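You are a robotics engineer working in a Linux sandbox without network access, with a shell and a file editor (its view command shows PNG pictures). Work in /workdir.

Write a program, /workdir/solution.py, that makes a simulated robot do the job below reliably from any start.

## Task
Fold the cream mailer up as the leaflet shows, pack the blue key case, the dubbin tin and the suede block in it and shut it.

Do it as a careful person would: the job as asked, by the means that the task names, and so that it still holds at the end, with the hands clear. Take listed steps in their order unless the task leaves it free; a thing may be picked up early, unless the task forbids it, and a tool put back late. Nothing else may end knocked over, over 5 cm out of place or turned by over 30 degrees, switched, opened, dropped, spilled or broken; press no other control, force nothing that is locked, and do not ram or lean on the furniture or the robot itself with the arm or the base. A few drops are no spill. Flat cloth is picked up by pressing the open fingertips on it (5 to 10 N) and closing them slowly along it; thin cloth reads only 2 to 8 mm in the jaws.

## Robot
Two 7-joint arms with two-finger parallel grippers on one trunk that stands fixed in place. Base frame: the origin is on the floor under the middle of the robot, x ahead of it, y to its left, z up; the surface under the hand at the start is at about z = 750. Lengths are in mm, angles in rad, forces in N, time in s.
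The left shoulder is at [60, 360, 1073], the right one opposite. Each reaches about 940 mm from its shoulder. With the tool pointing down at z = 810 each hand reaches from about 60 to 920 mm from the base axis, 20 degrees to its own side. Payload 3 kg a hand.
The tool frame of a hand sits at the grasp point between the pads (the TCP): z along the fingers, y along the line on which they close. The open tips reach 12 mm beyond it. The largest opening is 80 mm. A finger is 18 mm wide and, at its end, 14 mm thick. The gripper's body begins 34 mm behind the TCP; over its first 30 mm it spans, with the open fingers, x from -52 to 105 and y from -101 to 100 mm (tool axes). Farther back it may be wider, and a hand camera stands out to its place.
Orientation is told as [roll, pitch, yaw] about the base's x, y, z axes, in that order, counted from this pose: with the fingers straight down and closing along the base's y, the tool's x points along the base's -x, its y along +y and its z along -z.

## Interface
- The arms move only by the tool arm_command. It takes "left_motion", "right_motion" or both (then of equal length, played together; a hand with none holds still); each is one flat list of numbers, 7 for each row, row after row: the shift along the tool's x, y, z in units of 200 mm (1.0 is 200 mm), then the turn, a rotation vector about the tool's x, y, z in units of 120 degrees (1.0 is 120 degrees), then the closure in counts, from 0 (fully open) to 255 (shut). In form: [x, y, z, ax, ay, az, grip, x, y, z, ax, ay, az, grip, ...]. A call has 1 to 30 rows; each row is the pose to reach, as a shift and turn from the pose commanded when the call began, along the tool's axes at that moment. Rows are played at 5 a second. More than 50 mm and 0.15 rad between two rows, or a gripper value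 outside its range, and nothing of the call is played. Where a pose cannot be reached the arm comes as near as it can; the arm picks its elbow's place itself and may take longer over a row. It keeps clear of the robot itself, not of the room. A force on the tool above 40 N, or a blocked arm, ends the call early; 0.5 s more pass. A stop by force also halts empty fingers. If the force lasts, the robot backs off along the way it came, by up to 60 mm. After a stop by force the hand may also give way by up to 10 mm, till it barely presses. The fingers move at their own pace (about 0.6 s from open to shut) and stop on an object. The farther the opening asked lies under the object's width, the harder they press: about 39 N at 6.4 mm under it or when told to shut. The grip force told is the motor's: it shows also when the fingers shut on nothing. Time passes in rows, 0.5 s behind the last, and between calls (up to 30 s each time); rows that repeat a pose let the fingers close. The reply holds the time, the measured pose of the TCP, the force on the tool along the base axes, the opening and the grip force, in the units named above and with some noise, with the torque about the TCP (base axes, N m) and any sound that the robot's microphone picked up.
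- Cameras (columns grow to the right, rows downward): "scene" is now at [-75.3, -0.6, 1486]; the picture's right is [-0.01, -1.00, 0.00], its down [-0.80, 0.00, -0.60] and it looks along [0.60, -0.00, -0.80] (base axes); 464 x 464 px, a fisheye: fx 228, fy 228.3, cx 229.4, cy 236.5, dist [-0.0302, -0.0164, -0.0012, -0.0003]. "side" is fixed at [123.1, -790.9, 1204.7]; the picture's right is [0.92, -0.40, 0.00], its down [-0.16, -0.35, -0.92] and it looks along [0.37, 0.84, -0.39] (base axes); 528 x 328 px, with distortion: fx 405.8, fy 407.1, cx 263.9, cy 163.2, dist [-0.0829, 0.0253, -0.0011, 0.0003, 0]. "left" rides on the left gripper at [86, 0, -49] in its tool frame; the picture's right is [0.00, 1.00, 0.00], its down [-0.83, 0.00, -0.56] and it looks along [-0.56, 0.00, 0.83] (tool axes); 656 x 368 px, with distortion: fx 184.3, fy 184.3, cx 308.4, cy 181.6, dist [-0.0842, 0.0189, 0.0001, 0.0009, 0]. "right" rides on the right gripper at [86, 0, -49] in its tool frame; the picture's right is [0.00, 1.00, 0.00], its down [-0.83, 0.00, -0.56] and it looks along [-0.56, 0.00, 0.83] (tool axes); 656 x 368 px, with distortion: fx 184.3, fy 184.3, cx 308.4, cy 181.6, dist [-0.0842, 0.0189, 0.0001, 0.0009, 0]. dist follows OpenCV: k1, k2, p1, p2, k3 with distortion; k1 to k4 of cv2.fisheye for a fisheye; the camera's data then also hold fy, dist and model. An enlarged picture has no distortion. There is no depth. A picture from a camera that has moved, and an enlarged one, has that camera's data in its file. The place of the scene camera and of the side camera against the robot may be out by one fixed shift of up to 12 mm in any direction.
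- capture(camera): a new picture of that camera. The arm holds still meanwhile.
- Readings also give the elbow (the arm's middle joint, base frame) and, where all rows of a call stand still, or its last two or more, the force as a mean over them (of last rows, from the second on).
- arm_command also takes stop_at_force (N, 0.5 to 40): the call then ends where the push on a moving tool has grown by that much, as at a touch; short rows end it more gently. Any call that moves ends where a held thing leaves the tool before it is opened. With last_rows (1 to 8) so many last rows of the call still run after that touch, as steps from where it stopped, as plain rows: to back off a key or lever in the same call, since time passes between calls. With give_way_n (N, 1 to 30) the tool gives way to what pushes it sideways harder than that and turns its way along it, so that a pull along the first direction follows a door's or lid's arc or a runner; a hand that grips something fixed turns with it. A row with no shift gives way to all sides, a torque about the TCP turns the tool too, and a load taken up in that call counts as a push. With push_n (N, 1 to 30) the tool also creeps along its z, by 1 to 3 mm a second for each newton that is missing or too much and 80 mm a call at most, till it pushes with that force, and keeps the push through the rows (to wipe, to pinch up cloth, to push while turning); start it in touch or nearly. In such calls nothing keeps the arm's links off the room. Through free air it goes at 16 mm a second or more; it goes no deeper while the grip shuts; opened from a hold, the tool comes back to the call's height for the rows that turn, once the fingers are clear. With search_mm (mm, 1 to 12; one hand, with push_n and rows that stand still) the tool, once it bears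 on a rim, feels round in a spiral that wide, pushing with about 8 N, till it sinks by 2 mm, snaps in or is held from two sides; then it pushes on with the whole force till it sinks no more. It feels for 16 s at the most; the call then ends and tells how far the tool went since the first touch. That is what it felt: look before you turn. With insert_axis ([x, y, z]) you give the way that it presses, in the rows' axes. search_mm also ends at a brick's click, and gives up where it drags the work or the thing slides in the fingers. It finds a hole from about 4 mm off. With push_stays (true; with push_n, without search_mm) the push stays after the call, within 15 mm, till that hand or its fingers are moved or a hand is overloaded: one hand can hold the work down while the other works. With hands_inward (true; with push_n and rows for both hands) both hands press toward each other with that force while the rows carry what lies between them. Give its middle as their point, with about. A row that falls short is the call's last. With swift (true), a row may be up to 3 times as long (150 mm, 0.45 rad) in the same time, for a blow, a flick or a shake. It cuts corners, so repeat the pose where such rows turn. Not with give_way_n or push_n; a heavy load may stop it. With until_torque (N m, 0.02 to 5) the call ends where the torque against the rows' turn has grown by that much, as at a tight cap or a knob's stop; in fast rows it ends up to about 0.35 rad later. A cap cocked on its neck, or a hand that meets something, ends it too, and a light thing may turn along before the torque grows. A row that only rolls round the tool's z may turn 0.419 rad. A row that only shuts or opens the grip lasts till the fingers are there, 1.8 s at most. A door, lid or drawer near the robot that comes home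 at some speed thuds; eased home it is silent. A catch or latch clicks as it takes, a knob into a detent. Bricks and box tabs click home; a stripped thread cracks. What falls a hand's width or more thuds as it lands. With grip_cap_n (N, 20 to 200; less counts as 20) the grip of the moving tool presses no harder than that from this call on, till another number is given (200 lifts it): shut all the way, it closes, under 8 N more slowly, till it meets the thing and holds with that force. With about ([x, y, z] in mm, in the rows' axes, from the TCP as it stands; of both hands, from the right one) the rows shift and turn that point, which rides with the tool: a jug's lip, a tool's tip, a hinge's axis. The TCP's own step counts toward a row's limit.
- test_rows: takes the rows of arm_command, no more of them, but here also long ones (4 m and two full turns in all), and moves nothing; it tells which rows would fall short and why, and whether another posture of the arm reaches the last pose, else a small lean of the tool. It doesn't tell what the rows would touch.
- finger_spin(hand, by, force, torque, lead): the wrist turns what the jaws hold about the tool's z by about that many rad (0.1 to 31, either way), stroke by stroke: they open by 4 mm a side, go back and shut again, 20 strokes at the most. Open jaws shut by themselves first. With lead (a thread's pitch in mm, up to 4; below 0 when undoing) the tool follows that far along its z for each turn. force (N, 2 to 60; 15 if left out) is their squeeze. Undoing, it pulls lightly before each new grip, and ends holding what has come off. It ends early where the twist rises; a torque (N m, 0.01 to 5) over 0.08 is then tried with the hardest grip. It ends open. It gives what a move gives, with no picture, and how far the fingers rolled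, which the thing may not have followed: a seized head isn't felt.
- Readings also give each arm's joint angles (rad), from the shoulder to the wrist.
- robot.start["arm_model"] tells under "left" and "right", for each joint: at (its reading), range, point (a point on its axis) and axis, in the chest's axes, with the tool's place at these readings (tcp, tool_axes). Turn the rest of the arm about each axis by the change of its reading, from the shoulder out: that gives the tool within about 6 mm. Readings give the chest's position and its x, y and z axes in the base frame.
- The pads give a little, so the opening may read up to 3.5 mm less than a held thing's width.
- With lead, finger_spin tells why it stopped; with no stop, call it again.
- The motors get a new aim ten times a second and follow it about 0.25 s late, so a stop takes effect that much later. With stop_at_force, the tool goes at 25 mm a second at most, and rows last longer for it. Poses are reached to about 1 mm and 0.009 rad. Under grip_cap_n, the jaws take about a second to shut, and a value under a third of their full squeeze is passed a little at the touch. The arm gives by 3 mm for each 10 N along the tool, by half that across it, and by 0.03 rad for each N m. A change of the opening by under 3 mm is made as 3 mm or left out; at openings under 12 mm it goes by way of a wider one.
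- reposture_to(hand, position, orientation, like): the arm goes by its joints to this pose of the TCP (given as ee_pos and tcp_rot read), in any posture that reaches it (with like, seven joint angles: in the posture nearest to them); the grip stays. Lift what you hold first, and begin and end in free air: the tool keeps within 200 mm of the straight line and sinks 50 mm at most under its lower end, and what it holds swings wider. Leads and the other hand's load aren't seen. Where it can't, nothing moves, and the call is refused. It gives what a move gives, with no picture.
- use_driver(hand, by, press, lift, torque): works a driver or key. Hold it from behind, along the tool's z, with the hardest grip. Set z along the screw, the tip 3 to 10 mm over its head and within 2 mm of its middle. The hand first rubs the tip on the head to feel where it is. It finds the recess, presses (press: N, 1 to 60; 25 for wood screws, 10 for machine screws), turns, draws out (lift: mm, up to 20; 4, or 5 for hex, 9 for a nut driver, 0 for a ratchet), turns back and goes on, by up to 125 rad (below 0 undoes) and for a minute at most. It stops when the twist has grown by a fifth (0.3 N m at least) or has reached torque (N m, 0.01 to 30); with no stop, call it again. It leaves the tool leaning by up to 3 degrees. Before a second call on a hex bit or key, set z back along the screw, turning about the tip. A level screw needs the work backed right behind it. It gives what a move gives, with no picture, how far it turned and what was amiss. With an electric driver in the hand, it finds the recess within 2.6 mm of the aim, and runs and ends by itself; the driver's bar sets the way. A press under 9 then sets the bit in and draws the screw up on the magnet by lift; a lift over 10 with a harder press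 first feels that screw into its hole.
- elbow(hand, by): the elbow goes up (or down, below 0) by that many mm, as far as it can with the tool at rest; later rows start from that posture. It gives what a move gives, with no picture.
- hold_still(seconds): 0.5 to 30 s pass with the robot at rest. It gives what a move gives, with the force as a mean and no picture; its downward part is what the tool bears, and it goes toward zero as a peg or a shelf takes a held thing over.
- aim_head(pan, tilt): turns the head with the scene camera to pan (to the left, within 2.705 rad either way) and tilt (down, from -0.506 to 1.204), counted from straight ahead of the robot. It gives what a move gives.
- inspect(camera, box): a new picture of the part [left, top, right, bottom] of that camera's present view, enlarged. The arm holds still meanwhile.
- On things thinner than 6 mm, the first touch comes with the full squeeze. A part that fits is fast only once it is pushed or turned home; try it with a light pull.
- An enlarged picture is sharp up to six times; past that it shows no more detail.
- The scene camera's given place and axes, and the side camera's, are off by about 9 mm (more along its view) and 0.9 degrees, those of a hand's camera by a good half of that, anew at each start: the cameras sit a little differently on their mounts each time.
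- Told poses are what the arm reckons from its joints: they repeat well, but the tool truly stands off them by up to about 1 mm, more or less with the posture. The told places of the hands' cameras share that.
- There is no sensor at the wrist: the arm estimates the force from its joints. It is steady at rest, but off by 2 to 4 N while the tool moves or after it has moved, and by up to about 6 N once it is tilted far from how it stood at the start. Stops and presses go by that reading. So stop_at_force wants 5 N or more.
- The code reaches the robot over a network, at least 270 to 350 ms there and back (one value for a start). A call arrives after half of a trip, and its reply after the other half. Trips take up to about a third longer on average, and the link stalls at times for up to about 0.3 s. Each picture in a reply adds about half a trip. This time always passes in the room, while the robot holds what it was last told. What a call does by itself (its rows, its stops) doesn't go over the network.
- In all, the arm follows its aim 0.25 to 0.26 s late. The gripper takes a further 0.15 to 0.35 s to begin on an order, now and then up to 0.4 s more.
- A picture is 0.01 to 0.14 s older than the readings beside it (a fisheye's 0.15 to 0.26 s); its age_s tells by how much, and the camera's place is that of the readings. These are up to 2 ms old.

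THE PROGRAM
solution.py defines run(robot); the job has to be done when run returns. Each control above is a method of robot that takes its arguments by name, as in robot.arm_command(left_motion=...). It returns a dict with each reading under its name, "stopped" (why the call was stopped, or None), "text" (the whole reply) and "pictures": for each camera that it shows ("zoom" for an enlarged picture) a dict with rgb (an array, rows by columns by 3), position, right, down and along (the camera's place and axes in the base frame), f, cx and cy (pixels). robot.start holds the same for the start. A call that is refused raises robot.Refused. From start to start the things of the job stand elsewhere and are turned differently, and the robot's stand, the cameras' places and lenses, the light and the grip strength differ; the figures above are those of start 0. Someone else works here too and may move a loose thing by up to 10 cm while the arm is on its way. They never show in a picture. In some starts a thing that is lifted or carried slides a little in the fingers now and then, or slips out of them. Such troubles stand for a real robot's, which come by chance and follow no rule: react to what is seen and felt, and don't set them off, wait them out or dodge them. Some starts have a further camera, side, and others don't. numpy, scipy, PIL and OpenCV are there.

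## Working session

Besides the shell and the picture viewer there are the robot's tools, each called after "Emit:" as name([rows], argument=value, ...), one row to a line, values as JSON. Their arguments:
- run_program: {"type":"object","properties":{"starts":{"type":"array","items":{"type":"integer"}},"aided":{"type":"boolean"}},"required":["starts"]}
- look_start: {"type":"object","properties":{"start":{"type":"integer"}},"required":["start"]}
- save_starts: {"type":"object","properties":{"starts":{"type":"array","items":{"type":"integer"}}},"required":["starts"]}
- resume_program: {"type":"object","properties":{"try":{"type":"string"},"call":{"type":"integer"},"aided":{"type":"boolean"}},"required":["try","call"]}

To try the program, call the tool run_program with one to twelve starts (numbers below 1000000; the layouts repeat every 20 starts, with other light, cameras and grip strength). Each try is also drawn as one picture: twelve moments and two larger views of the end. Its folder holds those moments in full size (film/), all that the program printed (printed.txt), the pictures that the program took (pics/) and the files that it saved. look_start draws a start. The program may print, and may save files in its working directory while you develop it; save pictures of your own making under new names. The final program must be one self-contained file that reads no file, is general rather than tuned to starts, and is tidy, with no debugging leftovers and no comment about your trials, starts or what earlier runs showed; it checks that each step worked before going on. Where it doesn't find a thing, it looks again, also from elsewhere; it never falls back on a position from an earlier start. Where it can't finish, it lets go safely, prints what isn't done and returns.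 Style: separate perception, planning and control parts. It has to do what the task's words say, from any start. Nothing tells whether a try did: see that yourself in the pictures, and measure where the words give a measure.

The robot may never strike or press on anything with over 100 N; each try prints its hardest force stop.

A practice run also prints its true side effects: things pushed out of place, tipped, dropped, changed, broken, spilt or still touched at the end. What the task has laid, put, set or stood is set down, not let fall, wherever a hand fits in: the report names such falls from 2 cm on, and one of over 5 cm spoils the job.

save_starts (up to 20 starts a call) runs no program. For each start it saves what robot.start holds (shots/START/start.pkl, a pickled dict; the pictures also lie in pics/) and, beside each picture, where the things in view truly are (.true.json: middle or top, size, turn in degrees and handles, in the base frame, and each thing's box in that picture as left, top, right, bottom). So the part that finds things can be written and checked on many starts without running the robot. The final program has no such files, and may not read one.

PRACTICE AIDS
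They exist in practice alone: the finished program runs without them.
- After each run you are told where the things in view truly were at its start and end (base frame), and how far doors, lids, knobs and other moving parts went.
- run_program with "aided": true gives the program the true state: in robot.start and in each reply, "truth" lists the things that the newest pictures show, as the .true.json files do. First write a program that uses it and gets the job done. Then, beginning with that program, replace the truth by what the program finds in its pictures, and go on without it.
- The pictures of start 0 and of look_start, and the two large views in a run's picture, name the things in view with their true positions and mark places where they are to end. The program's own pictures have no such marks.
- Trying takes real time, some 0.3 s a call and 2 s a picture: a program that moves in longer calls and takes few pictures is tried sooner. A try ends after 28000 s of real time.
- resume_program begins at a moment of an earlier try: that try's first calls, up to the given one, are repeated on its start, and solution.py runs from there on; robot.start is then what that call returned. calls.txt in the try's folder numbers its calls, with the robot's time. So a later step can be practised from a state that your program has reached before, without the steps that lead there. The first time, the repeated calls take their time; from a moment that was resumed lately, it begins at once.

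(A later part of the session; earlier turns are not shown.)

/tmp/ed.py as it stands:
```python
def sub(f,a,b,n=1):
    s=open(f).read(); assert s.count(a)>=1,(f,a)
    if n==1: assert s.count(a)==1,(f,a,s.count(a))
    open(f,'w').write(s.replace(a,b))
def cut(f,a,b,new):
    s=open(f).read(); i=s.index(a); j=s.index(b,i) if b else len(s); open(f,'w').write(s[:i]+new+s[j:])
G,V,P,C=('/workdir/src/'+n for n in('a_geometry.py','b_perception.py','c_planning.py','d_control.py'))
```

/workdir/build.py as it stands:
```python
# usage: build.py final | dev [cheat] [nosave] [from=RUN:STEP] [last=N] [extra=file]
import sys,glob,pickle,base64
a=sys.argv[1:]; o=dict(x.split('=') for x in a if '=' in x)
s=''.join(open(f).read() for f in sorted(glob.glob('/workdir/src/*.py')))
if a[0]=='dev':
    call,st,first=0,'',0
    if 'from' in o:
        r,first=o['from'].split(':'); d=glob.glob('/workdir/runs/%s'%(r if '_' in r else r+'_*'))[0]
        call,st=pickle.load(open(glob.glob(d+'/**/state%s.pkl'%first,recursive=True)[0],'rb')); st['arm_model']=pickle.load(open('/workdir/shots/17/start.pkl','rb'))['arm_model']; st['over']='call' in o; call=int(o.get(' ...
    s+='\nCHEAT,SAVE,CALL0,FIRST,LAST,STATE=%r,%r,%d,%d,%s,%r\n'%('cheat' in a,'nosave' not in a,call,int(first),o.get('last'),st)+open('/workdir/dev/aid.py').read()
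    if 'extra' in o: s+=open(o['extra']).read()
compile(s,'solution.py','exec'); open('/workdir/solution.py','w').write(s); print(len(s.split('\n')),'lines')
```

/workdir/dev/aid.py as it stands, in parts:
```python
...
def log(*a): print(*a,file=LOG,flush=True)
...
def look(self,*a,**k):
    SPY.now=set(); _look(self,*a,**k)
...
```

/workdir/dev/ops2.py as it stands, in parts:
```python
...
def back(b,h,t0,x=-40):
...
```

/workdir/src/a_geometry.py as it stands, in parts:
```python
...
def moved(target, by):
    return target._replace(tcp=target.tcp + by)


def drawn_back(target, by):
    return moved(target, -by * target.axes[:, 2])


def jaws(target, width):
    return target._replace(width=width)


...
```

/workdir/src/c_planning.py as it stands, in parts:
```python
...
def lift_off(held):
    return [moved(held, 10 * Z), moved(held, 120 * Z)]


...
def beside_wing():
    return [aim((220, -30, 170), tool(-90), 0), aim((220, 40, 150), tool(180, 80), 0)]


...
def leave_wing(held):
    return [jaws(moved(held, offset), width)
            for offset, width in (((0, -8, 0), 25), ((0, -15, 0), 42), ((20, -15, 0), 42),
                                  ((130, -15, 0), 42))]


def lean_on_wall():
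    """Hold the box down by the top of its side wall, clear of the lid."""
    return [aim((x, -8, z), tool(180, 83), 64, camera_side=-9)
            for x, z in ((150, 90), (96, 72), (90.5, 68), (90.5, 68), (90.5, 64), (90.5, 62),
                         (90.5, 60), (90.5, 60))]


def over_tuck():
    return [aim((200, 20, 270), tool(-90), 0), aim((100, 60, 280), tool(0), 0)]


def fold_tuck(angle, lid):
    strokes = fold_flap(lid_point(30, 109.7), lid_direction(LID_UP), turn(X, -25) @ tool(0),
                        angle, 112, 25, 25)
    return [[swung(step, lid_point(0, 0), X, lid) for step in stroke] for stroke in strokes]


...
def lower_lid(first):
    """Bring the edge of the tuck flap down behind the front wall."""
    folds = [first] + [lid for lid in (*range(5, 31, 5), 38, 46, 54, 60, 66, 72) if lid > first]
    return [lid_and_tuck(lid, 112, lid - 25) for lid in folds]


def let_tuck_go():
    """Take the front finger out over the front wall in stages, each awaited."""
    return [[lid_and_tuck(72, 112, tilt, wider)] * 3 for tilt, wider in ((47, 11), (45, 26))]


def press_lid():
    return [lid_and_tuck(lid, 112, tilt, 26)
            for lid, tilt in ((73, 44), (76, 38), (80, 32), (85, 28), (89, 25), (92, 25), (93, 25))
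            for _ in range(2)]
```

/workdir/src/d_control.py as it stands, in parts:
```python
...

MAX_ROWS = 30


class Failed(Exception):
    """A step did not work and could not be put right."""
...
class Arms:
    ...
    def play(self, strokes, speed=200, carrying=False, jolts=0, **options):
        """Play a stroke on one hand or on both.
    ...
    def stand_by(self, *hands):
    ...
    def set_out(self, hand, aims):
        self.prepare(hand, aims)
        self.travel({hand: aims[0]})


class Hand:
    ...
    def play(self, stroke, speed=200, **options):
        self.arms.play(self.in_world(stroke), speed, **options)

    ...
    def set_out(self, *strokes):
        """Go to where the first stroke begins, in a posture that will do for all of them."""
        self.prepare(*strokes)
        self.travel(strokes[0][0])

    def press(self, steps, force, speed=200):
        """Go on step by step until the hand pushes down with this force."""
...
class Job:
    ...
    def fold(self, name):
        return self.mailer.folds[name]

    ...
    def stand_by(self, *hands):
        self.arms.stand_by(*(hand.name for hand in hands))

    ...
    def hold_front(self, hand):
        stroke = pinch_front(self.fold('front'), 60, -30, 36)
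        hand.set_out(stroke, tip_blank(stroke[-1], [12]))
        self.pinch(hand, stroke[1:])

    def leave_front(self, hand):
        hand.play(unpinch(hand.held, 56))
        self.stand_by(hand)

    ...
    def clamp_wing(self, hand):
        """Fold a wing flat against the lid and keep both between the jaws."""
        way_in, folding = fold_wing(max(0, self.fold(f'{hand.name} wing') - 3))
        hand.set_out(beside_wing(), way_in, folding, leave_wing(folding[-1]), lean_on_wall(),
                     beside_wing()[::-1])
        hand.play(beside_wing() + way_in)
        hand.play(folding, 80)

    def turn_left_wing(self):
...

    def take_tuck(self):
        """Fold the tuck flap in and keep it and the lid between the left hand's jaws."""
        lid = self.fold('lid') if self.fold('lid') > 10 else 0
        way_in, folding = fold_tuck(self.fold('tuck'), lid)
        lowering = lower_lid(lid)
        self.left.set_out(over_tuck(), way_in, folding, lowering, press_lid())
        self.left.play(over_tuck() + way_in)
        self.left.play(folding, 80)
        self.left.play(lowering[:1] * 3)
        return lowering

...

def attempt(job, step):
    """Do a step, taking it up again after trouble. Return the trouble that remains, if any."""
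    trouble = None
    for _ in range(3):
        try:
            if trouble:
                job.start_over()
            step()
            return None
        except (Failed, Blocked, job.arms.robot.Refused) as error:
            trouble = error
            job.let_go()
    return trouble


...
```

View /workdir/pics/a.png

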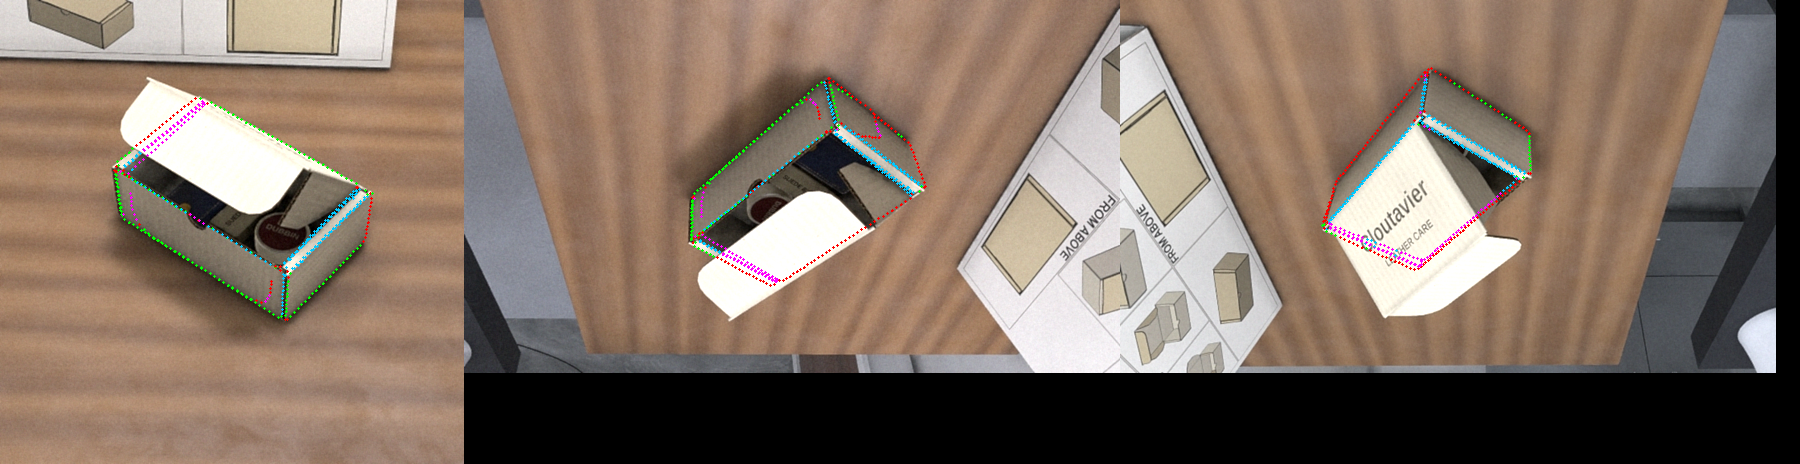

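```bash
cd /workdir && cat > /tmp/e56.py <<'E'
exec(open('/tmp/ed.py').read())
cut(C,"    def take_tuck(self):","def attempt(job, step):",'''    def take_tuck(self, lid):
        """Fold the tuck flap in and keep it and the lid between the left hand's jaws."""
        way_in, folding = fold_tuck(self.fold('tuck'), lid)
        self.left.set_out(over_tuck(), way_in, folding, lower_lid(lid), press_lid())
        self.left.play(over_tuck() + way_in)
        self.left.play(folding, 80)

    def hold_box(self):
        hand, idle = self.right, self.right.push
        hand.play(lean_on_wall())
        hand.press([moved(hand.held, -depth * Z) for depth in np.arange(2, 15, 2)], idle + 21)

    def gather_flaps(self):
        """With the lid upright, turn the right wing and the tuck flap in."""
        self.turn_left_wing()
        self.hold_front(self.left)
        self.clamp_wing(self.right)
        self.leave_front(self.left)
        self.look({'right wing': 172}, ('scene', 'left'))
        self.take_tuck(0)
        self.left.play(lower_lid(0)[:1] * 3)
        self.right.play(leave_wing(self.right.held), 120)
        self.right.play(lean_on_wall()[:1])
        self.look({'right wing': 103, 'tuck': 110}, ('scene', 'right'))
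        if self.fold('right wing') < 89:
            raise Failed('the right wing springs back')

    def tuck_in(self, lid):
        self.left.play(lower_lid(lid), 80)
        for stroke in let_tuck_go():
            self.left.play(stroke)

    def shut(self):
        """Shut the lid from upright, from where it has sprung back to, or from nearly home."""
        left, right, lid = self.left, self.right, self.fold('lid')
        if lid < 20:
            self.gather_flaps()
            self.hold_box()
            self.tuck_in(0)
        else:
            right.set_out(beside_wing(), lean_on_wall())
            right.play(beside_wing() + lean_on_wall()[:1])
            self.hold_box()
            if lid < 70:
                self.take_tuck(lid)
                self.look({'tuck': 112}, ('scene', 'right'))
                self.tuck_in(lid)
            else:
                way_in = over_tuck() + [drawn_back(press_lid()[0], 70)]
                left.set_out(way_in, press_lid())
                left.play(way_in)
        left.play(press_lid(), 60, jolts=1)
        left.play(lift_off(left.held))
        self.stand_by(left)
        right.play(lean_on_wall()[1::-1] + beside_wing()[:1])
        self.stand_by(right)
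        self.look(SPRUNG_LID)
        if self.fold('lid') < 85:
            raise Failed('the lid stands open')


''')
sub(C,"MAX_ROWS = 30\n","""MAX_ROWS = 30
# An open tray has the rims of a shut box too, so the last look starts from a lid that sprang back.
SPRUNG_LID = {'lid': 45, 'tuck': 67, 'left wing': 97, 'right wing': 103}
""")
E
python3 /tmp/e56.py && python3 build.py dev from=053_start48:9 call=514
```

```text
resume 053_start48 call 514
2405 lines
```

Emit:
resume_program(try="053_start48", call=514, aided=true)

```text
start 48: the program ran to its end; ended at 1203 s after 41 calls; force stops 0; side effects: none; picture: runs/056_start48/film.png
truly, at the start (base frame, mm): cream mailer middle [489.0, 45.0, 751.0], turned -97.0 degrees; blue key case middle [472.0, 361.0, 758.0], turned 169.0 degrees; cream mailer inside top [493.0, 45.0, 753.0], turned -97.0 degrees; dubbin tin middle [385.0, -218.0, 758.0], turned -51.0 degrees; suede block middle [678.0, -237.0, 758.0], turned -14.0 degrees; cream mailer right lid wing middle [649.0, -79.0, 751.0], turned to 0.0 degrees (shut 90.0, open 0.0); cream mailer right back ear middle [561.0, -79.0, 751.0], turned to 0.0 degrees (shut 90.0, open 0.0); cream mailer right inner wall middle [467.0, -145.0, 751.0], turned to 0.0 degrees (shut 90.0, open 0.0); cream mailer left inner wall middle [511.0, 235.0, 751.0], turned to 0.0 degrees (shut 90.0, open 0.0); cream mailer left wall top middle [507.0, 202.0, 751.0], turned to 0.0 degrees (shut 90.0, open 0.0); cream mailer left back ear middle [587.0, 149.0, 751.0], turned to 0.0 degrees (shut 90.0, open 0.0); cream mailer right wall top middle [471.0, -112.0, 751.0], turned to 0.0 degrees (shut 90.0, open 0.0); cream mailer left outer wall middle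 [503.0, 168.0, 751.0], turned to -0.0 degrees (shut 90.0, open 0.0); cream mailer right outer wall middle [475.0, -78.0, 751.0], turned to -0.0 degrees (shut 90.0, open 0.0); cream mailer left lid wing middle [673.0, 129.0, 751.0], turned to 0.0 degrees (shut 90.0, open 0.0); cream mailer left front ear middle [417.0, 169.0, 751.0], turned to -0.0 degrees (shut 90.0, open 0.0)
truly, at the end (base frame, mm): cream mailer middle [512.0, 11.0, 751.0], turned -99.0 degrees; blue key case middle [522.0, 53.0, 761.0], turned 171.0 degrees; dubbin tin middle [512.0, -31.0, 761.0], turned -85.0 degrees; suede block middle [520.0, 11.0, 761.0], turned -8.0 degrees; cream mailer left wall top middle [525.0, 101.0, 813.0], turned to 89.4 degrees (shut 90.0, open 0.0); cream mailer right wall top middle [498.0, -78.0, 813.0], turned to 89.3 degrees (shut 90.0, open 0.0); cream mailer left front ear middle [494.0, 105.0, 781.0], turned to 89.5 degrees (shut 90.0, open 0.0); cream mailer left outer wall middle [526.0, 104.0, 782.0], turned to 89.5 degrees (shut 90.0, open 0.0); cream mailer left lid wing middle [525.0, 89.0, 789.0], turned to 97.9 degrees (shut 90.0, open 0.0); cream mailer left inner wall middle [525.0, 97.0, 783.0], turned to 90.0 degrees (shut 90.0, open 0.0); cream mailer right outer wall middle [498.0, -81.0, 782.0], turned to 89.5 degrees (shut 90.0, open 0.0); cream mailer right lid wing middle [502.0, -65.0, 789.0], turned to 103.1 degrees (shut 90.0, open 0.0); cream mailer right inner wall middle [499.0, -74.0, 783.0], turned to 90.0 degrees (shut 90.0, open 0.0); cream mailer lid middle [513.0, 11.0, 811.0], turned to 91.4 degrees (shut 90.0, open 0.0)
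truly, parts that move: cream mailer right lid wing turns from 90 (shut) to 0 (open) degrees: 0 at the start, 0 to 103.2 on the way, 103.1 at the end; cream mailer right back ear turns from 90 (shut) to 0 (open) degrees: 0 at the start, 0 to 90 on the way, 89.5 at the end; cream mailer right inner wall turns from 90 (shut) to 0 (open) degrees: 0 at the start, 0 to 90.2 on the way, 90 at the end; cream mailer left inner wall turns from 90 (shut) to 0 (open) degrees: 0 at the start, 0 to 90 on the way, 90 at the end; cream mailer left wall top turns from 90 (shut) to 0 (open) degrees: 0 at the start, 0 to 89.7 on the way, 89.4 at the end; cream mailer left back ear turns from 90 (shut) to 0 (open) degrees: 0 at the start, 0 to 0 on the way, 0 at the end; cream mailer right wall top turns from 90 (shut) to 0 (open) degrees: 0 at the start, 0 to 89.3 on the way, 89.3 at the end; cream mailer left outer wall turns from 90 (shut) to 0 (open) degrees: -0 at the start, -0 to 89.5 on the way, 89.5 at the end
OK 1202 s, real 138 s
```

```bash
cd /workdir; cat > dev/lg.sh <<'E'
#!/bin/bash
# lg.sh RUN [STEP] : short log
f=$(find /workdir/runs/$1 -name log.txt); n=1; [ -n "$2" ] && n=$(grep -n "STEP $2" $f | head -1 | cut -d: -f1)
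sed -n "$n,\$p" $f | sed -E "s/ (${3:-lb|lf|rb|rf|rI|rO|rT|lI|lO|lT})=[0-9]+(\[[-+0-9]+\])?//g" | grep -v -E "reposture|stand_by|test" | cut -c1-190
E
chmod +x dev/lg.sh; dev/lg.sh 056_start48 | head -50
```

```text
   look 4s s0.66 at (501.2 9.7 -92.6) err (0.3 0.3 0.4) B=91 F=89 L=35 T=67 lW=98 rW=188[+85]
== STEP 9 shut the lid (call 522)
#533 1154s shut:2239 R(220.8 -31.3 170.4)(3 -0 2) w0.0 g17 | (-0 -0 1) y-0 t0 B=91 F=89 L=35 T=67 lW=98 rW=103 
#534 1159s shut:2240 R(148.4 -8.4 98.3)(5 2 0) w64.3 | (-0 -0 1) y-0 t0 B=91 F=89 L=35 T=67 lW=98 rW=103 
#535 1161s hold_box:2208 R(88.2 -8.5 72.4)(5 3 15) w64.3 | (-0 -0 1) y-0 t0 B=91 F=89 L=35 T=67 lW=98 rW=103 
#536 1162s hold_box:2209 R(88.2 -8.5 72.3)(5 3 22) w64.3 | (-0 -0 1) y-0 t0 B=91 F=89 L=35 T=67 lW=98 rW=103 
#538 1167s take_tuck:2202 L(-200.1 19.7 270.0)(2 -1 3) w0.0 g16 R(88.5 -8.4 72.3)(5 3 22) w64.3 | (-0 -0 1) y-0 t0 B=90 F=89 L=35 T=67 lW=98 rW=103 
#539 1171s take_tuck:2203 L(-29.1 -29.7 167.6)(1 -0 3) w0.0 g16 R(88.5 -8.4 72.3)(4 3 21) w64.3 | (-0 -0 1) y-0 t0 B=90 F=89 L=35 T=67 lW=98 rW=103 
#540 1175s take_tuck:2204 L(-30.2 4.2 130.2)(-2 -2 6) w33.6 R(88.5 -8.2 71.7)(3 2 17) w64.3 | (-2 8 1) y-4 t0 F=89 L=42 T=115 lW=97 rW=103 
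   look 1s s0.50 at (509.0 9.8 -97.3) err (0.8 0.0 -0.3) B=88 F=88 L=40 T=115 lW=98 rW=188[+85]
#544 1181s tuck_in:2227 L(-29.5 -37.1 85.0)(-0 -4 4) w28.2 g2 R(90.0 -8.8 71.6)(2 3 18) w64.6 | (-2 3 1) y-1 t0 F=89 L=70 T=105 lW=97 rW=103 
#545 1183s tuck_in:2229 L(-29.1 -39.3 80.8)(-0 -0 5) w38.4 R(90.0 -8.7 71.6)(2 3 18) w64.6 | (-2 3 1) y-1 t0 F=89 L=70 T=102 lW=97 rW=103 
#546 1184s tuck_in:2229 L(-29.3 -44.9 74.8)(1 -1 2) w54.4 R(90.0 -8.7 71.6)(2 3 18) w64.6 | (-2 3 1) y-1 t0 F=89 L=71 T=102 lW=97 rW=103 
#547 1188s shut:2250 L(-29.2 -25.7 45.8)(1 -2 5) w80.0 R(90.0 -8.8 71.6)(3 3 18) w64.6 | (-2 3 1) y-2 t0 F=89 L=91 T=88 lW=97 rW=103 
#548 1189s shut:2251 L(-29.7 -26.4 164.4)(-0 -1 2) w80.0 R(89.7 -8.5 71.6)(3 2 17) w64.6 | (-2 3 1) y-2 t0 B=90 F=89 L=91 T=88 lW=97 rW=103 
#550 1197s shut:2253 R(219.9 -29.0 170.7)(2 0 1) w0.0 g20 | (-2 3 1) y-2 t0 B=90 F=89 L=91 T=88 lW=97 rW=103 
   look 3s s0.68 at (512.1 10.8 -98.7) err (0.6 0.2 0.3) B=90 F=90 L=91 T=83 lW=60[-37] rW=77[-25]
```

```bash
cd /workdir && rm -rf src_bak6 && cp -r src src_bak6 && python3 build.py dev && df -h /workdir | tail -1
```

```text
2405 lines
/dev/vda        252G  4.5G   77G   6% /
```

Emit:
run_program(starts=[60,70,72,73,75,76,77,78,71,69,68,63], aided=true)

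```text
start 60: the program ran to its end; ended at 955 s after 458 calls; force stops 0; side effects: none; picture: runs/057_start60/film.png
truly, at the start (base frame, mm): cream mailer middle [408.0, 44.0, 751.0], turned -112.0 degrees; blue key case middle [676.0, 262.0, 758.0], turned 77.0 degrees; cream mailer inside top [412.0, 42.0, 753.0], turned -112.0 degrees; dubbin tin middle [428.0, -261.0, 758.0], turned 13.0 degrees; suede block middle [553.0, -365.0, 758.0], turned -113.0 degrees; cream mailer left inner wall middle [481.0, 220.0, 751.0], turned to 0.0 degrees (shut 90.0, open 0.0); cream mailer left wall top middle [468.0, 189.0, 751.0], turned to 0.0 degrees (shut 90.0, open 0.0); cream mailer left outer wall middle [455.0, 158.0, 751.0], turned to -0.0 degrees (shut 90.0, open 0.0); cream mailer left back ear middle [531.0, 117.0, 751.0], turned to 0.0 degrees (shut 90.0, open 0.0); cream mailer left front ear middle [373.0, 182.0, 751.0], turned to -0.0 degrees (shut 90.0, open 0.0); cream mailer left lid wing middle [608.0, 74.0, 751.0], turned to 0.0 degrees (shut 90.0, open 0.0); cream mailer back wall middle [489.0, 10.0, 751.0], turned to -0.0 degrees (shut 90.0, open 0.0); cream mailer front wall middle [328.0, 77.0, 751.0], turned to 0.0 degrees (shut 90.0, open 0.0); cream mailer right lid wing middle [528.0, -119.0, 751.0], turned to 0.0 degrees (shut 90.0, open 0.0); cream mailer lid middle [567.0, -22.0, 751.0], turned to -0.0 degrees (shut 90.0, open 0.0); cream mailer right back ear middle [443.0, -95.0, 751.0], turned to 0.0 degrees (shut 90.0, open 0.0)
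truly, at the end (base frame, mm): cream mailer middle [462.0, 10.0, 751.0], turned -95.0 degrees; blue key case middle [467.0, 52.0, 761.0], turned 176.0 degrees; cream mailer inside top [466.0, 10.0, 753.0], turned -95.0 degrees; dubbin tin middle [463.0, -31.0, 761.0], turned 4.0 degrees; suede block middle [467.0, 10.0, 761.0], turned 175.0 degrees; cream mailer left wall top middle [470.0, 100.0, 813.0], turned to 89.5 degrees (shut 90.0, open 0.0); cream mailer right wall top middle [454.0, -79.0, 813.0], turned to 89.8 degrees (shut 90.0, open 0.0); cream mailer left outer wall middle [470.0, 104.0, 782.0], turned to 89.5 degrees (shut 90.0, open 0.0); cream mailer left lid wing middle [470.0, 88.0, 789.0], turned to 99.7 degrees (shut 90.0, open 0.0); cream mailer left inner wall middle [469.0, 97.0, 783.0], turned to 89.8 degrees (shut 90.0, open 0.0); cream mailer left front ear middle [438.0, 103.0, 781.0], turned to 89.5 degrees (shut 90.0, open 0.0); cream mailer left back ear middle [501.0, 97.0, 781.0], turned to 89.5 degrees (shut 90.0, open 0.0); cream mailer right outer wall middle [453.0, -83.0, 782.0], turned to 89.5 degrees (shut 90.0, open 0.0); cream mailer right back ear middle [485.0, -82.0, 781.0], turned to 89.5 degrees (shut 90.0, open 0.0); cream mailer right lid wing middle [456.0, -66.0, 789.0], turned to 103.2 degrees (shut 90.0, open 0.0); cream mailer right inner wall middle [454.0, -76.0, 783.0], turned to 89.5 degrees (shut 90.0, open 0.0)
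truly, parts that move: cream mailer left inner wall turns from 90 (shut) to 0 (open) degrees: 0 at the start, 0 to 107.1 on the way, 89.8 at the end; cream mailer left wall top turns from 90 (shut) to 0 (open) degrees: 0 at the start, -0.2 to 90.4 on the way, 89.5 at the end; cream mailer left outer wall turns from 90 (shut) to 0 (open) degrees: -0 at the start, -0 to 90.4 on the way, 89.5 at the end; cream mailer left back ear turns from 90 (shut) to 0 (open) degrees: 0 at the start, -20.3 to 149.7 on the way, 89.5 at the end; cream mailer left front ear turns from 90 (shut) to 0 (open) degrees: -0 at the start, -19.7 to 164.4 on the way, 89.5 at the end; cream mailer left lid wing turns from 90 (shut) to 0 (open) degrees: 0 at the start, 0 to 172 on the way, 99.7 at the end; cream mailer back wall turns from 90 (shut) to 0 (open) degrees: -0 at the start, -0.1 to 146.2 on the way, 89.8 at the end; cream mailer front wall turns from 90 (shut) to 0 (open) degrees: 0 at the start, 0 to 146.3 on the way, 89.3 at the end
OK 953 s, real 2067 s

start 70: the program ran to its end; ended at 1050 s after 481 calls; force stops 2, the hardest at 40 N; side effects: none; picture: runs/057_start70/film.png
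truly, at the start (base frame, mm): cream mailer middle [418.0, 13.0, 751.0], turned -121.0 degrees; blue key case middle [617.0, 288.0, 758.0], turned -134.0 degrees; cream mailer inside top [421.0, 11.0, 753.0], turned -121.0 degrees; dubbin tin middle [397.0, -252.0, 758.0], turned 164.0 degrees; suede block middle [597.0, -233.0, 758.0], turned 160.0 degrees; cream mailer right lid wing middle [514.0, -165.0, 751.0], turned to 0.0 degrees (shut 90.0, open 0.0); leaflet middle [787.0, -25.0, 895.0], turned -101.0 degrees; cream mailer right back ear middle [433.0, -130.0, 751.0], turned to 0.0 degrees (shut 90.0, open 0.0); cream mailer tuck flap middle [637.0, -116.0, 751.0], turned to -0.0 degrees (shut 90.0, open 0.0); cream mailer lid middle [566.0, -75.0, 751.0], turned to -0.0 degrees (shut 90.0, open 0.0); cream mailer right inner wall middle [321.0, -152.0, 751.0], turned to 0.0 degrees (shut 90.0, open 0.0); cream mailer left inner wall middle [515.0, 177.0, 751.0], turned to 0.0 degrees (shut 90.0, open 0.0); cream mailer left back ear middle [550.0, 68.0, 751.0], turned to 0.0 degrees (shut 90.0, open 0.0); cream mailer left lid wing middle [620.0, 15.0, 751.0], turned to 0.0 degrees (shut 90.0, open 0.0); cream mailer right wall top middle [338.0, -123.0, 751.0], turned to 0.0 degrees (shut 90.0, open 0.0); cream mailer left wall top middle [498.0, 149.0, 751.0], turned to 0.0 degrees (shut 90.0, open 0.0)
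truly, at the end (base frame, mm): cream mailer middle [469.0, 9.0, 751.0], turned -93.0 degrees; blue key case middle [473.0, 51.0, 761.0], turned -3.0 degrees; cream mailer inside top [473.0, 9.0, 753.0], turned -93.0 degrees; dubbin tin middle [469.0, -32.0, 761.0], turned 146.0 degrees; suede block middle [474.0, 10.0, 761.0], turned 177.0 degrees; cream mailer left wall top middle [474.0, 99.0, 812.0], turned to 93.2 degrees (shut 90.0, open 0.0); cream mailer right wall top middle [464.0, -81.0, 813.0], turned to 90.1 degrees (shut 90.0, open 0.0); cream mailer left outer wall middle [474.0, 103.0, 782.0], turned to 89.6 degrees (shut 90.0, open 0.0); cream mailer left lid wing middle [475.0, 88.0, 789.0], turned to 98.2 degrees (shut 90.0, open 0.0); cream mailer left inner wall middle [474.0, 95.0, 782.0], turned to 86.1 degrees (shut 90.0, open 0.0); cream mailer left front ear middle [442.0, 101.0, 781.0], turned to 89.5 degrees (shut 90.0, open 0.0); cream mailer left back ear middle [506.0, 97.0, 781.0], turned to 89.5 degrees (shut 90.0, open 0.0); cream mailer right outer wall middle [463.0, -84.0, 782.0], turned to 89.5 degrees (shut 90.0, open 0.0); cream mailer right back ear middle [495.0, -83.0, 781.0], turned to 89.5 degrees (shut 90.0, open 0.0); cream mailer right lid wing middle [466.0, -68.0, 789.0], turned to 103.2 degrees (shut 90.0, open 0.0); cream mailer right inner wall middle [464.0, -77.0, 783.0], turned to 89.2 degrees (shut 90.0, open 0.0)
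truly, parts that move: cream mailer right lid wing turns from 90 (shut) to 0 (open) degrees: 0 at the start, 0 to 172 on the way, 103.2 at the end; cream mailer right back ear turns from 90 (shut) to 0 (open) degrees: 0 at the start, -20 to 150.5 on the way, 89.5 at the end; cream mailer tuck flap turns from 90 (shut) to 0 (open) degrees: -0 at the start, -0 to 115.9 on the way, 88.1 at the end; cream mailer lid turns from 90 (shut) to 0 (open) degrees: -0 at the start, -1.8 to 91.5 on the way, 91.4 at the end; cream mailer right inner wall turns from 90 (shut) to 0 (open) degrees: 0 at the start, 0 to 106.2 on the way, 89.2 at the end; cream mailer left inner wall turns from 90 (shut) to 0 (open) degrees: 0 at the start, 0 to 100.9 on the way, 86.1 at the end; cream mailer left back ear turns from 90 (shut) to 0 (open) degrees: 0 at the start, -20 to 150.4 on the way, 89.5 at the end; cream mailer left lid wing turns from 90 (shut) to 0 (open) degrees: 0 at the start, 0 to 172 on the way, 98.2 at the end
OK 1048 s, real 2173 s

start 72: the program ran to its end; ended at 990 s after 480 calls; force stops 2, the hardest at 40 N; side effects: none; picture: runs/057_start72/film.png
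truly, at the start (base frame, mm): cream mailer middle [439.0, 43.0, 751.0], turned -88.0 degrees; blue key case middle [549.0, 298.0, 758.0], turned -177.0 degrees; cream mailer inside top [443.0, 43.0, 753.0], turned -88.0 degrees; dubbin tin middle [489.0, -299.0, 758.0], turned 176.0 degrees; suede block middle [364.0, -391.0, 758.0], turned 9.0 degrees; cream mailer left lid wing middle [608.0, 155.0, 751.0], turned to 0.0 degrees (shut 90.0, open 0.0); cream mailer lid middle [611.0, 50.0, 751.0], turned to -0.0 degrees (shut 90.0, open 0.0); cream mailer left back ear middle [520.0, 161.0, 751.0], turned to 0.0 degrees (shut 90.0, open 0.0); cream mailer back wall middle [526.0, 47.0, 751.0], turned to -0.0 degrees (shut 90.0, open 0.0); cream mailer tuck flap middle [693.0, 53.0, 751.0], turned to -0.0 degrees (shut 90.0, open 0.0); cream mailer left outer wall middle [434.0, 167.0, 751.0], turned to -0.0 degrees (shut 90.0, open 0.0); cream mailer left wall top middle [433.0, 201.0, 751.0], turned to 0.0 degrees (shut 90.0, open 0.0); cream mailer right lid wing middle [616.0, -54.0, 751.0], turned to 0.0 degrees (shut 90.0, open 0.0); cream mailer left inner wall middle [431.0, 234.0, 751.0], turned to 0.0 degrees (shut 90.0, open 0.0); cream mailer right back ear middle [529.0, -68.0, 751.0], turned to 0.0 degrees (shut 90.0, open 0.0); leaflet middle [761.0, -182.0, 895.0], turned -103.0 degrees
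truly, at the end (base frame, mm): cream mailer middle [468.0, 10.0, 751.0], turned -96.0 degrees; blue key case middle [475.0, 53.0, 761.0], turned 175.0 degrees; cream mailer inside top [472.0, 9.0, 753.0], turned -96.0 degrees; dubbin tin middle [468.0, -31.0, 761.0], turned 167.0 degrees; suede block middle [474.0, 11.0, 761.0], turned -5.0 degrees; cream mailer left wall top middle [477.0, 100.0, 813.0], turned to 89.5 degrees (shut 90.0, open 0.0); cream mailer right wall top middle [459.0, -80.0, 812.0], turned to 93.2 degrees (shut 90.0, open 0.0); cream mailer left outer wall middle [477.0, 103.0, 782.0], turned to 89.5 degrees (shut 90.0, open 0.0); cream mailer left lid wing middle [477.0, 90.0, 789.0], turned to 93.8 degrees (shut 90.0, open 0.0); cream mailer left front ear middle [445.0, 103.0, 781.0], turned to 89.5 degrees (shut 90.0, open 0.0); cream mailer left inner wall middle [476.0, 96.0, 783.0], turned to 89.8 degrees (shut 90.0, open 0.0); cream mailer left back ear middle [508.0, 96.0, 781.0], turned to 89.5 degrees (shut 90.0, open 0.0); cream mailer right outer wall middle [459.0, -83.0, 782.0], turned to 89.6 degrees (shut 90.0, open 0.0); cream mailer right back ear middle [490.0, -83.0, 781.0], turned to 89.5 degrees (shut 90.0, open 0.0); cream mailer right lid wing middle [462.0, -67.0, 789.0], turned to 103.1 degrees (shut 90.0, open 0.0); leaflet middle [775.0, -187.0, 895.0], turned -107.0 degrees
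truly, parts that move: cream mailer left lid wing turns from 90 (shut) to 0 (open) degrees: 0 at the start, 0 to 172 on the way, 93.8 at the end; cream mailer lid turns from 90 (shut) to 0 (open) degrees: -0 at the start, -1.8 to 91.5 on the way, 91.2 at the end; cream mailer left back ear turns from 90 (shut) to 0 (open) degrees: 0 at the start, -18.5 to 150.1 on the way, 89.5 at the end; cream mailer back wall turns from 90 (shut) to 0 (open) degrees: -0 at the start, -0 to 145.4 on the way, 90 at the end; cream mailer tuck flap turns from 90 (shut) to 0 (open) degrees: -0 at the start, -0 to 133 on the way, 88.3 at the end; cream mailer left outer wall turns from 90 (shut) to 0 (open) degrees: -0 at the start, -0 to 90.4 on the way, 89.5 at the end; cream mailer left wall top turns from 90 (shut) to 0 (open) degrees: 0 at the start, -0.1 to 90.4 on the way, 89.5 at the end; cream mailer right lid wing turns from 90 (shut) to 0 (open) degrees: 0 at the start, 0 to 172 on the way, 103.1 at the end
OK 988 s, real 2153 s

start 73: the program ran to its end; ended at 1187 s after 539 calls; force stops 5, the hardest at 44 N; side effects: none; picture: runs/057_start73/film.png
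truly, at the start (base frame, mm): cream mailer middle [489.0, 103.0, 751.0], turned -125.0 degrees; blue key case middle [607.0, 377.0, 758.0], turned -126.0 degrees; cream mailer inside top [492.0, 101.0, 753.0], turned -125.0 degrees; dubbin tin middle [629.0, -183.0, 758.0], turned 120.0 degrees; suede block middle [474.0, -154.0, 758.0], turned 168.0 degrees; cream mailer right lid wing middle [571.0, -81.0, 751.0], turned to 0.0 degrees (shut 90.0, open 0.0); cream mailer left inner wall middle [598.0, 260.0, 751.0], turned to 0.0 degrees (shut 90.0, open 0.0); cream mailer left wall top middle [579.0, 233.0, 751.0], turned to 0.0 degrees (shut 90.0, open 0.0); cream mailer left front ear middle [484.0, 246.0, 751.0], turned to -0.0 degrees (shut 90.0, open 0.0); cream mailer tuck flap middle [697.0, -42.0, 751.0], turned to -0.0 degrees (shut 90.0, open 0.0); cream mailer left outer wall middle [560.0, 205.0, 751.0], turned to -0.0 degrees (shut 90.0, open 0.0); cream mailer right back ear middle [493.0, -40.0, 751.0], turned to 0.0 degrees (shut 90.0, open 0.0); cream mailer lid middle [630.0, 5.0, 751.0], turned to -0.0 degrees (shut 90.0, open 0.0); cream mailer left back ear middle [625.0, 149.0, 751.0], turned to 0.0 degrees (shut 90.0, open 0.0); cream mailer back wall middle [560.0, 53.0, 751.0], turned to -0.0 degrees (shut 90.0, open 0.0); cream mailer right inner wall middle [380.0, -54.0, 751.0], turned to 0.0 degrees (shut 90.0, open 0.0)
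truly, at the end (base frame, mm): cream mailer middle [491.0, 50.0, 751.0], turned -90.0 degrees; blue key case middle [491.0, 92.0, 761.0], turned 0.0 degrees; cream mailer inside top [495.0, 50.0, 753.0], turned -90.0 degrees; dubbin tin middle [493.0, 10.0, 761.0], turned 117.0 degrees; suede block middle [495.0, 51.0, 761.0], turned -180.0 degrees; cream mailer left wall top middle [491.0, 141.0, 813.0], turned to 89.5 degrees (shut 90.0, open 0.0); cream mailer left lid wing middle [493.0, 129.0, 789.0], turned to 97.8 degrees (shut 90.0, open 0.0); cream mailer left outer wall middle [491.0, 144.0, 782.0], turned to 89.5 degrees (shut 90.0, open 0.0); cream mailer left inner wall middle [491.0, 137.0, 783.0], turned to 89.8 degrees (shut 90.0, open 0.0); cream mailer left front ear middle [460.0, 141.0, 781.0], turned to 89.5 degrees (shut 90.0, open 0.0); cream mailer left back ear middle [523.0, 140.0, 781.0], turned to 89.5 degrees (shut 90.0, open 0.0); cream mailer lid middle [493.0, 50.0, 811.0], turned to 91.4 degrees (shut 90.0, open 0.0); cream mailer right wall top middle [491.0, -40.0, 813.0], turned to 87.4 degrees (shut 90.0, open 0.0); cream mailer tuck flap middle [438.0, 51.0, 783.0], turned to 88.1 degrees (shut 90.0, open 0.0); cream mailer front wall middle [434.0, 51.0, 782.0], turned to 89.6 degrees (shut 90.0, open 0.0); cream mailer right outer wall middle [491.0, -43.0, 782.0], turned to 89.5 degrees (shut 90.0, open 0.0)
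truly, parts that move: cream mailer right lid wing turns from 90 (shut) to 0 (open) degrees: 0 at the start, 0 to 172 on the way, 103.2 at the end; cream mailer left inner wall turns from 90 (shut) to 0 (open) degrees: 0 at the start, 0 to 107.3 on the way, 89.8 at the end; cream mailer left wall top turns from 90 (shut) to 0 (open) degrees: 0 at the start, -0.3 to 99 on the way, 89.5 at the end; cream mailer left front ear turns from 90 (shut) to 0 (open) degrees: -0 at the start, -18.7 to 165.7 on the way, 89.5 at the end; cream mailer tuck flap turns from 90 (shut) to 0 (open) degrees: -0 at the start, -0 to 116 on the way, 88.1 at the end; cream mailer left outer wall turns from 90 (shut) to 0 (open) degrees: -0 at the start, -0 to 90.4 on the way, 89.5 at the end; cream mailer right back ear turns from 90 (shut) to 0 (open) degrees: 0 at the start, 0 to 146.2 on the way, 89.5 at the end; cream mailer lid turns from 90 (shut) to 0 (open) degrees: -0 at the start, -0.9 to 91.5 on the way, 91.4 at the end
OK 1185 s, real 2634 s

start 75: the program ran to its end; ended at 1019 s after 484 calls; force stops 0; side effects: none; picture: runs/057_start75/film.png
truly, at the start (base frame, mm): cream mailer middle [493.0, 52.0, 751.0], turned -66.0 degrees; blue key case middle [566.0, 358.0, 758.0], turned -45.0 degrees; cream mailer inside top [496.0, 53.0, 753.0], turned -66.0 degrees; dubbin tin middle [544.0, -228.0, 758.0], turned -55.0 degrees; suede block middle [666.0, -278.0, 758.0], turned 22.0 degrees; cream mailer left back ear middle [524.0, 191.0, 751.0], turned to 0.0 degrees (shut 90.0, open 0.0); cream mailer left outer wall middle [442.0, 165.0, 751.0], turned to -0.0 degrees (shut 90.0, open 0.0); cream mailer left wall top middle [428.0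, 196.0, 751.0], turned to 0.0 degrees (shut 90.0, open 0.0); cream mailer back wall middle [572.0, 87.0, 751.0], turned to -0.0 degrees (shut 90.0, open 0.0); cream mailer left inner wall middle [414.0, 226.0, 751.0], turned to 0.0 degrees (shut 90.0, open 0.0); cream mailer left lid wing middle [608.0, 218.0, 751.0], turned to 0.0 degrees (shut 90.0, open 0.0); cream mailer left front ear middle [367.0, 121.0, 751.0], turned to -0.0 degrees (shut 90.0, open 0.0); cream mailer lid middle [650.0, 122.0, 751.0], turned to -0.0 degrees (shut 90.0, open 0.0); cream mailer front wall middle [413.0, 16.0, 751.0], turned to 0.0 degrees (shut 90.0, open 0.0); cream mailer right back ear middle [618.0, -18.0, 751.0], turned to 0.0 degrees (shut 90.0, open 0.0); cream mailer tuck flap middle [724.0, 156.0, 751.0], turned to -0.0 degrees (shut 90.0, open 0.0)
truly, at the end (base frame, mm): cream mailer middle [501.0, 9.0, 751.0], turned -93.0 degrees; blue key case middle [506.0, 51.0, 761.0], turned -2.0 degrees; cream mailer inside top [505.0, 9.0, 753.0], turned -93.0 degrees; dubbin tin middle [504.0, -32.0, 761.0], turned -30.0 degrees; suede block middle [508.0, 10.0, 761.0], turned -2.0 degrees; cream mailer left wall top middle [505.0, 99.0, 813.0], turned to 89.3 degrees (shut 90.0, open 0.0); cream mailer right wall top middle [497.0, -81.0, 812.0], turned to 90.8 degrees (shut 90.0, open 0.0); cream mailer left outer wall middle [505.0, 102.0, 782.0], turned to 89.5 degrees (shut 90.0, open 0.0); cream mailer left front ear middle [473.0, 100.0, 781.0], turned to 89.5 degrees (shut 90.0, open 0.0); cream mailer left lid wing middle [506.0, 87.0, 789.0], turned to 99.8 degrees (shut 90.0, open 0.0); cream mailer left inner wall middle [505.0, 95.0, 783.0], turned to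 90.0 degrees (shut 90.0, open 0.0); cream mailer left back ear middle [536.0, 97.0, 781.0], turned to 89.5 degrees (shut 90.0, open 0.0); cream mailer right outer wall middle [497.0, -85.0, 782.0], turned to 89.5 degrees (shut 90.0, open 0.0); cream mailer right lid wing middle [499.0, -68.0, 790.0], turned to 103.2 degrees (shut 90.0, open 0.0); cream mailer right front ear middle [465.0, -80.0, 781.0], turned to 89.5 degrees (shut 90.0, open 0.0); cream mailer right inner wall middle [497.0, -78.0, 782.0], turned to 88.5 degrees (shut 90.0, open 0.0)
truly, parts that move: cream mailer left back ear turns from 90 (shut) to 0 (open) degrees: 0 at the start, -16.7 to 150 on the way, 89.5 at the end; cream mailer left outer wall turns from 90 (shut) to 0 (open) degrees: -0 at the start, -0.8 to 90.4 on the way, 89.5 at the end; cream mailer left wall top turns from 90 (shut) to 0 (open) degrees: 0 at the start, -0.1 to 90.9 on the way, 89.3 at the end; cream mailer back wall turns from 90 (shut) to 0 (open) degrees: -0 at the start, -0 to 144.6 on the way, 89.7 at the end; cream mailer left inner wall turns from 90 (shut) to 0 (open) degrees: 0 at the start, 0 to 108.8 on the way, 90 at the end; cream mailer left lid wing turns from 90 (shut) to 0 (open) degrees: 0 at the start, 0 to 172 on the way, 99.8 at the end; cream mailer left front ear turns from 90 (shut) to 0 (open) degrees: -0 at the start, -19.1 to 163.8 on the way, 89.5 at the end; cream mailer lid turns from 90 (shut) to 0 (open) degrees: -0 at the start, -2 to 91.5 on the way, 91.3 at the end
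OK 1017 s, real 2197 s

start 76: the program ran to its end; ended at 543 s after 278 calls; force stops 1, the hardest at 44 N; side effects: none; picture: runs/057_start76/film.png
truly, at the start (base frame, mm): cream mailer middle [417.0, 24.0, 751.0], turned -65.0 degrees; blue key case middle [768.0, 326.0, 758.0], turned -165.0 degrees; cream mailer inside top [421.0, 26.0, 753.0], turned -65.0 degrees; dubbin tin middle [486.0, -256.0, 758.0], turned -19.0 degrees; suede block middle [556.0, -249.0, 758.0], turned 77.0 degrees; cream mailer tuck flap middle [647.0, 133.0, 751.0], turned to -0.0 degrees (shut 90.0, open 0.0); cream mailer left lid wing middle [529.0, 192.0, 751.0], turned to 0.0 degrees (shut 90.0, open 0.0); cream mailer lid middle [573.0, 98.0, 751.0], turned to -0.0 degrees (shut 90.0, open 0.0); cream mailer right inner wall middle [499.0, -149.0, 751.0], turned to 0.0 degrees (shut 90.0, open 0.0); cream mailer right wall top middle [484.0, -119.0, 751.0], turned to 0.0 degrees (shut 90.0, open 0.0); leaflet middle [784.0, -25.0, 895.0], turned -94.0 degrees; cream mailer left back ear middle [445.0, 165.0, 751.0], turned to 0.0 degrees (shut 90.0, open 0.0); cream mailer right outer wall middle [470.0, -88.0, 751.0], turned to -0.0 degrees (shut 90.0, open 0.0); cream mailer back wall middle [496.0, 61.0, 751.0], turned to -0.0 degrees (shut 90.0, open 0.0); cream mailer right lid wing middle [618.0, 4.0, 751.0], turned to 0.0 degrees (shut 90.0, open 0.0); cream mailer right back ear middle [544.0, -43.0, 751.0], turned to 0.0 degrees (shut 90.0, open 0.0)
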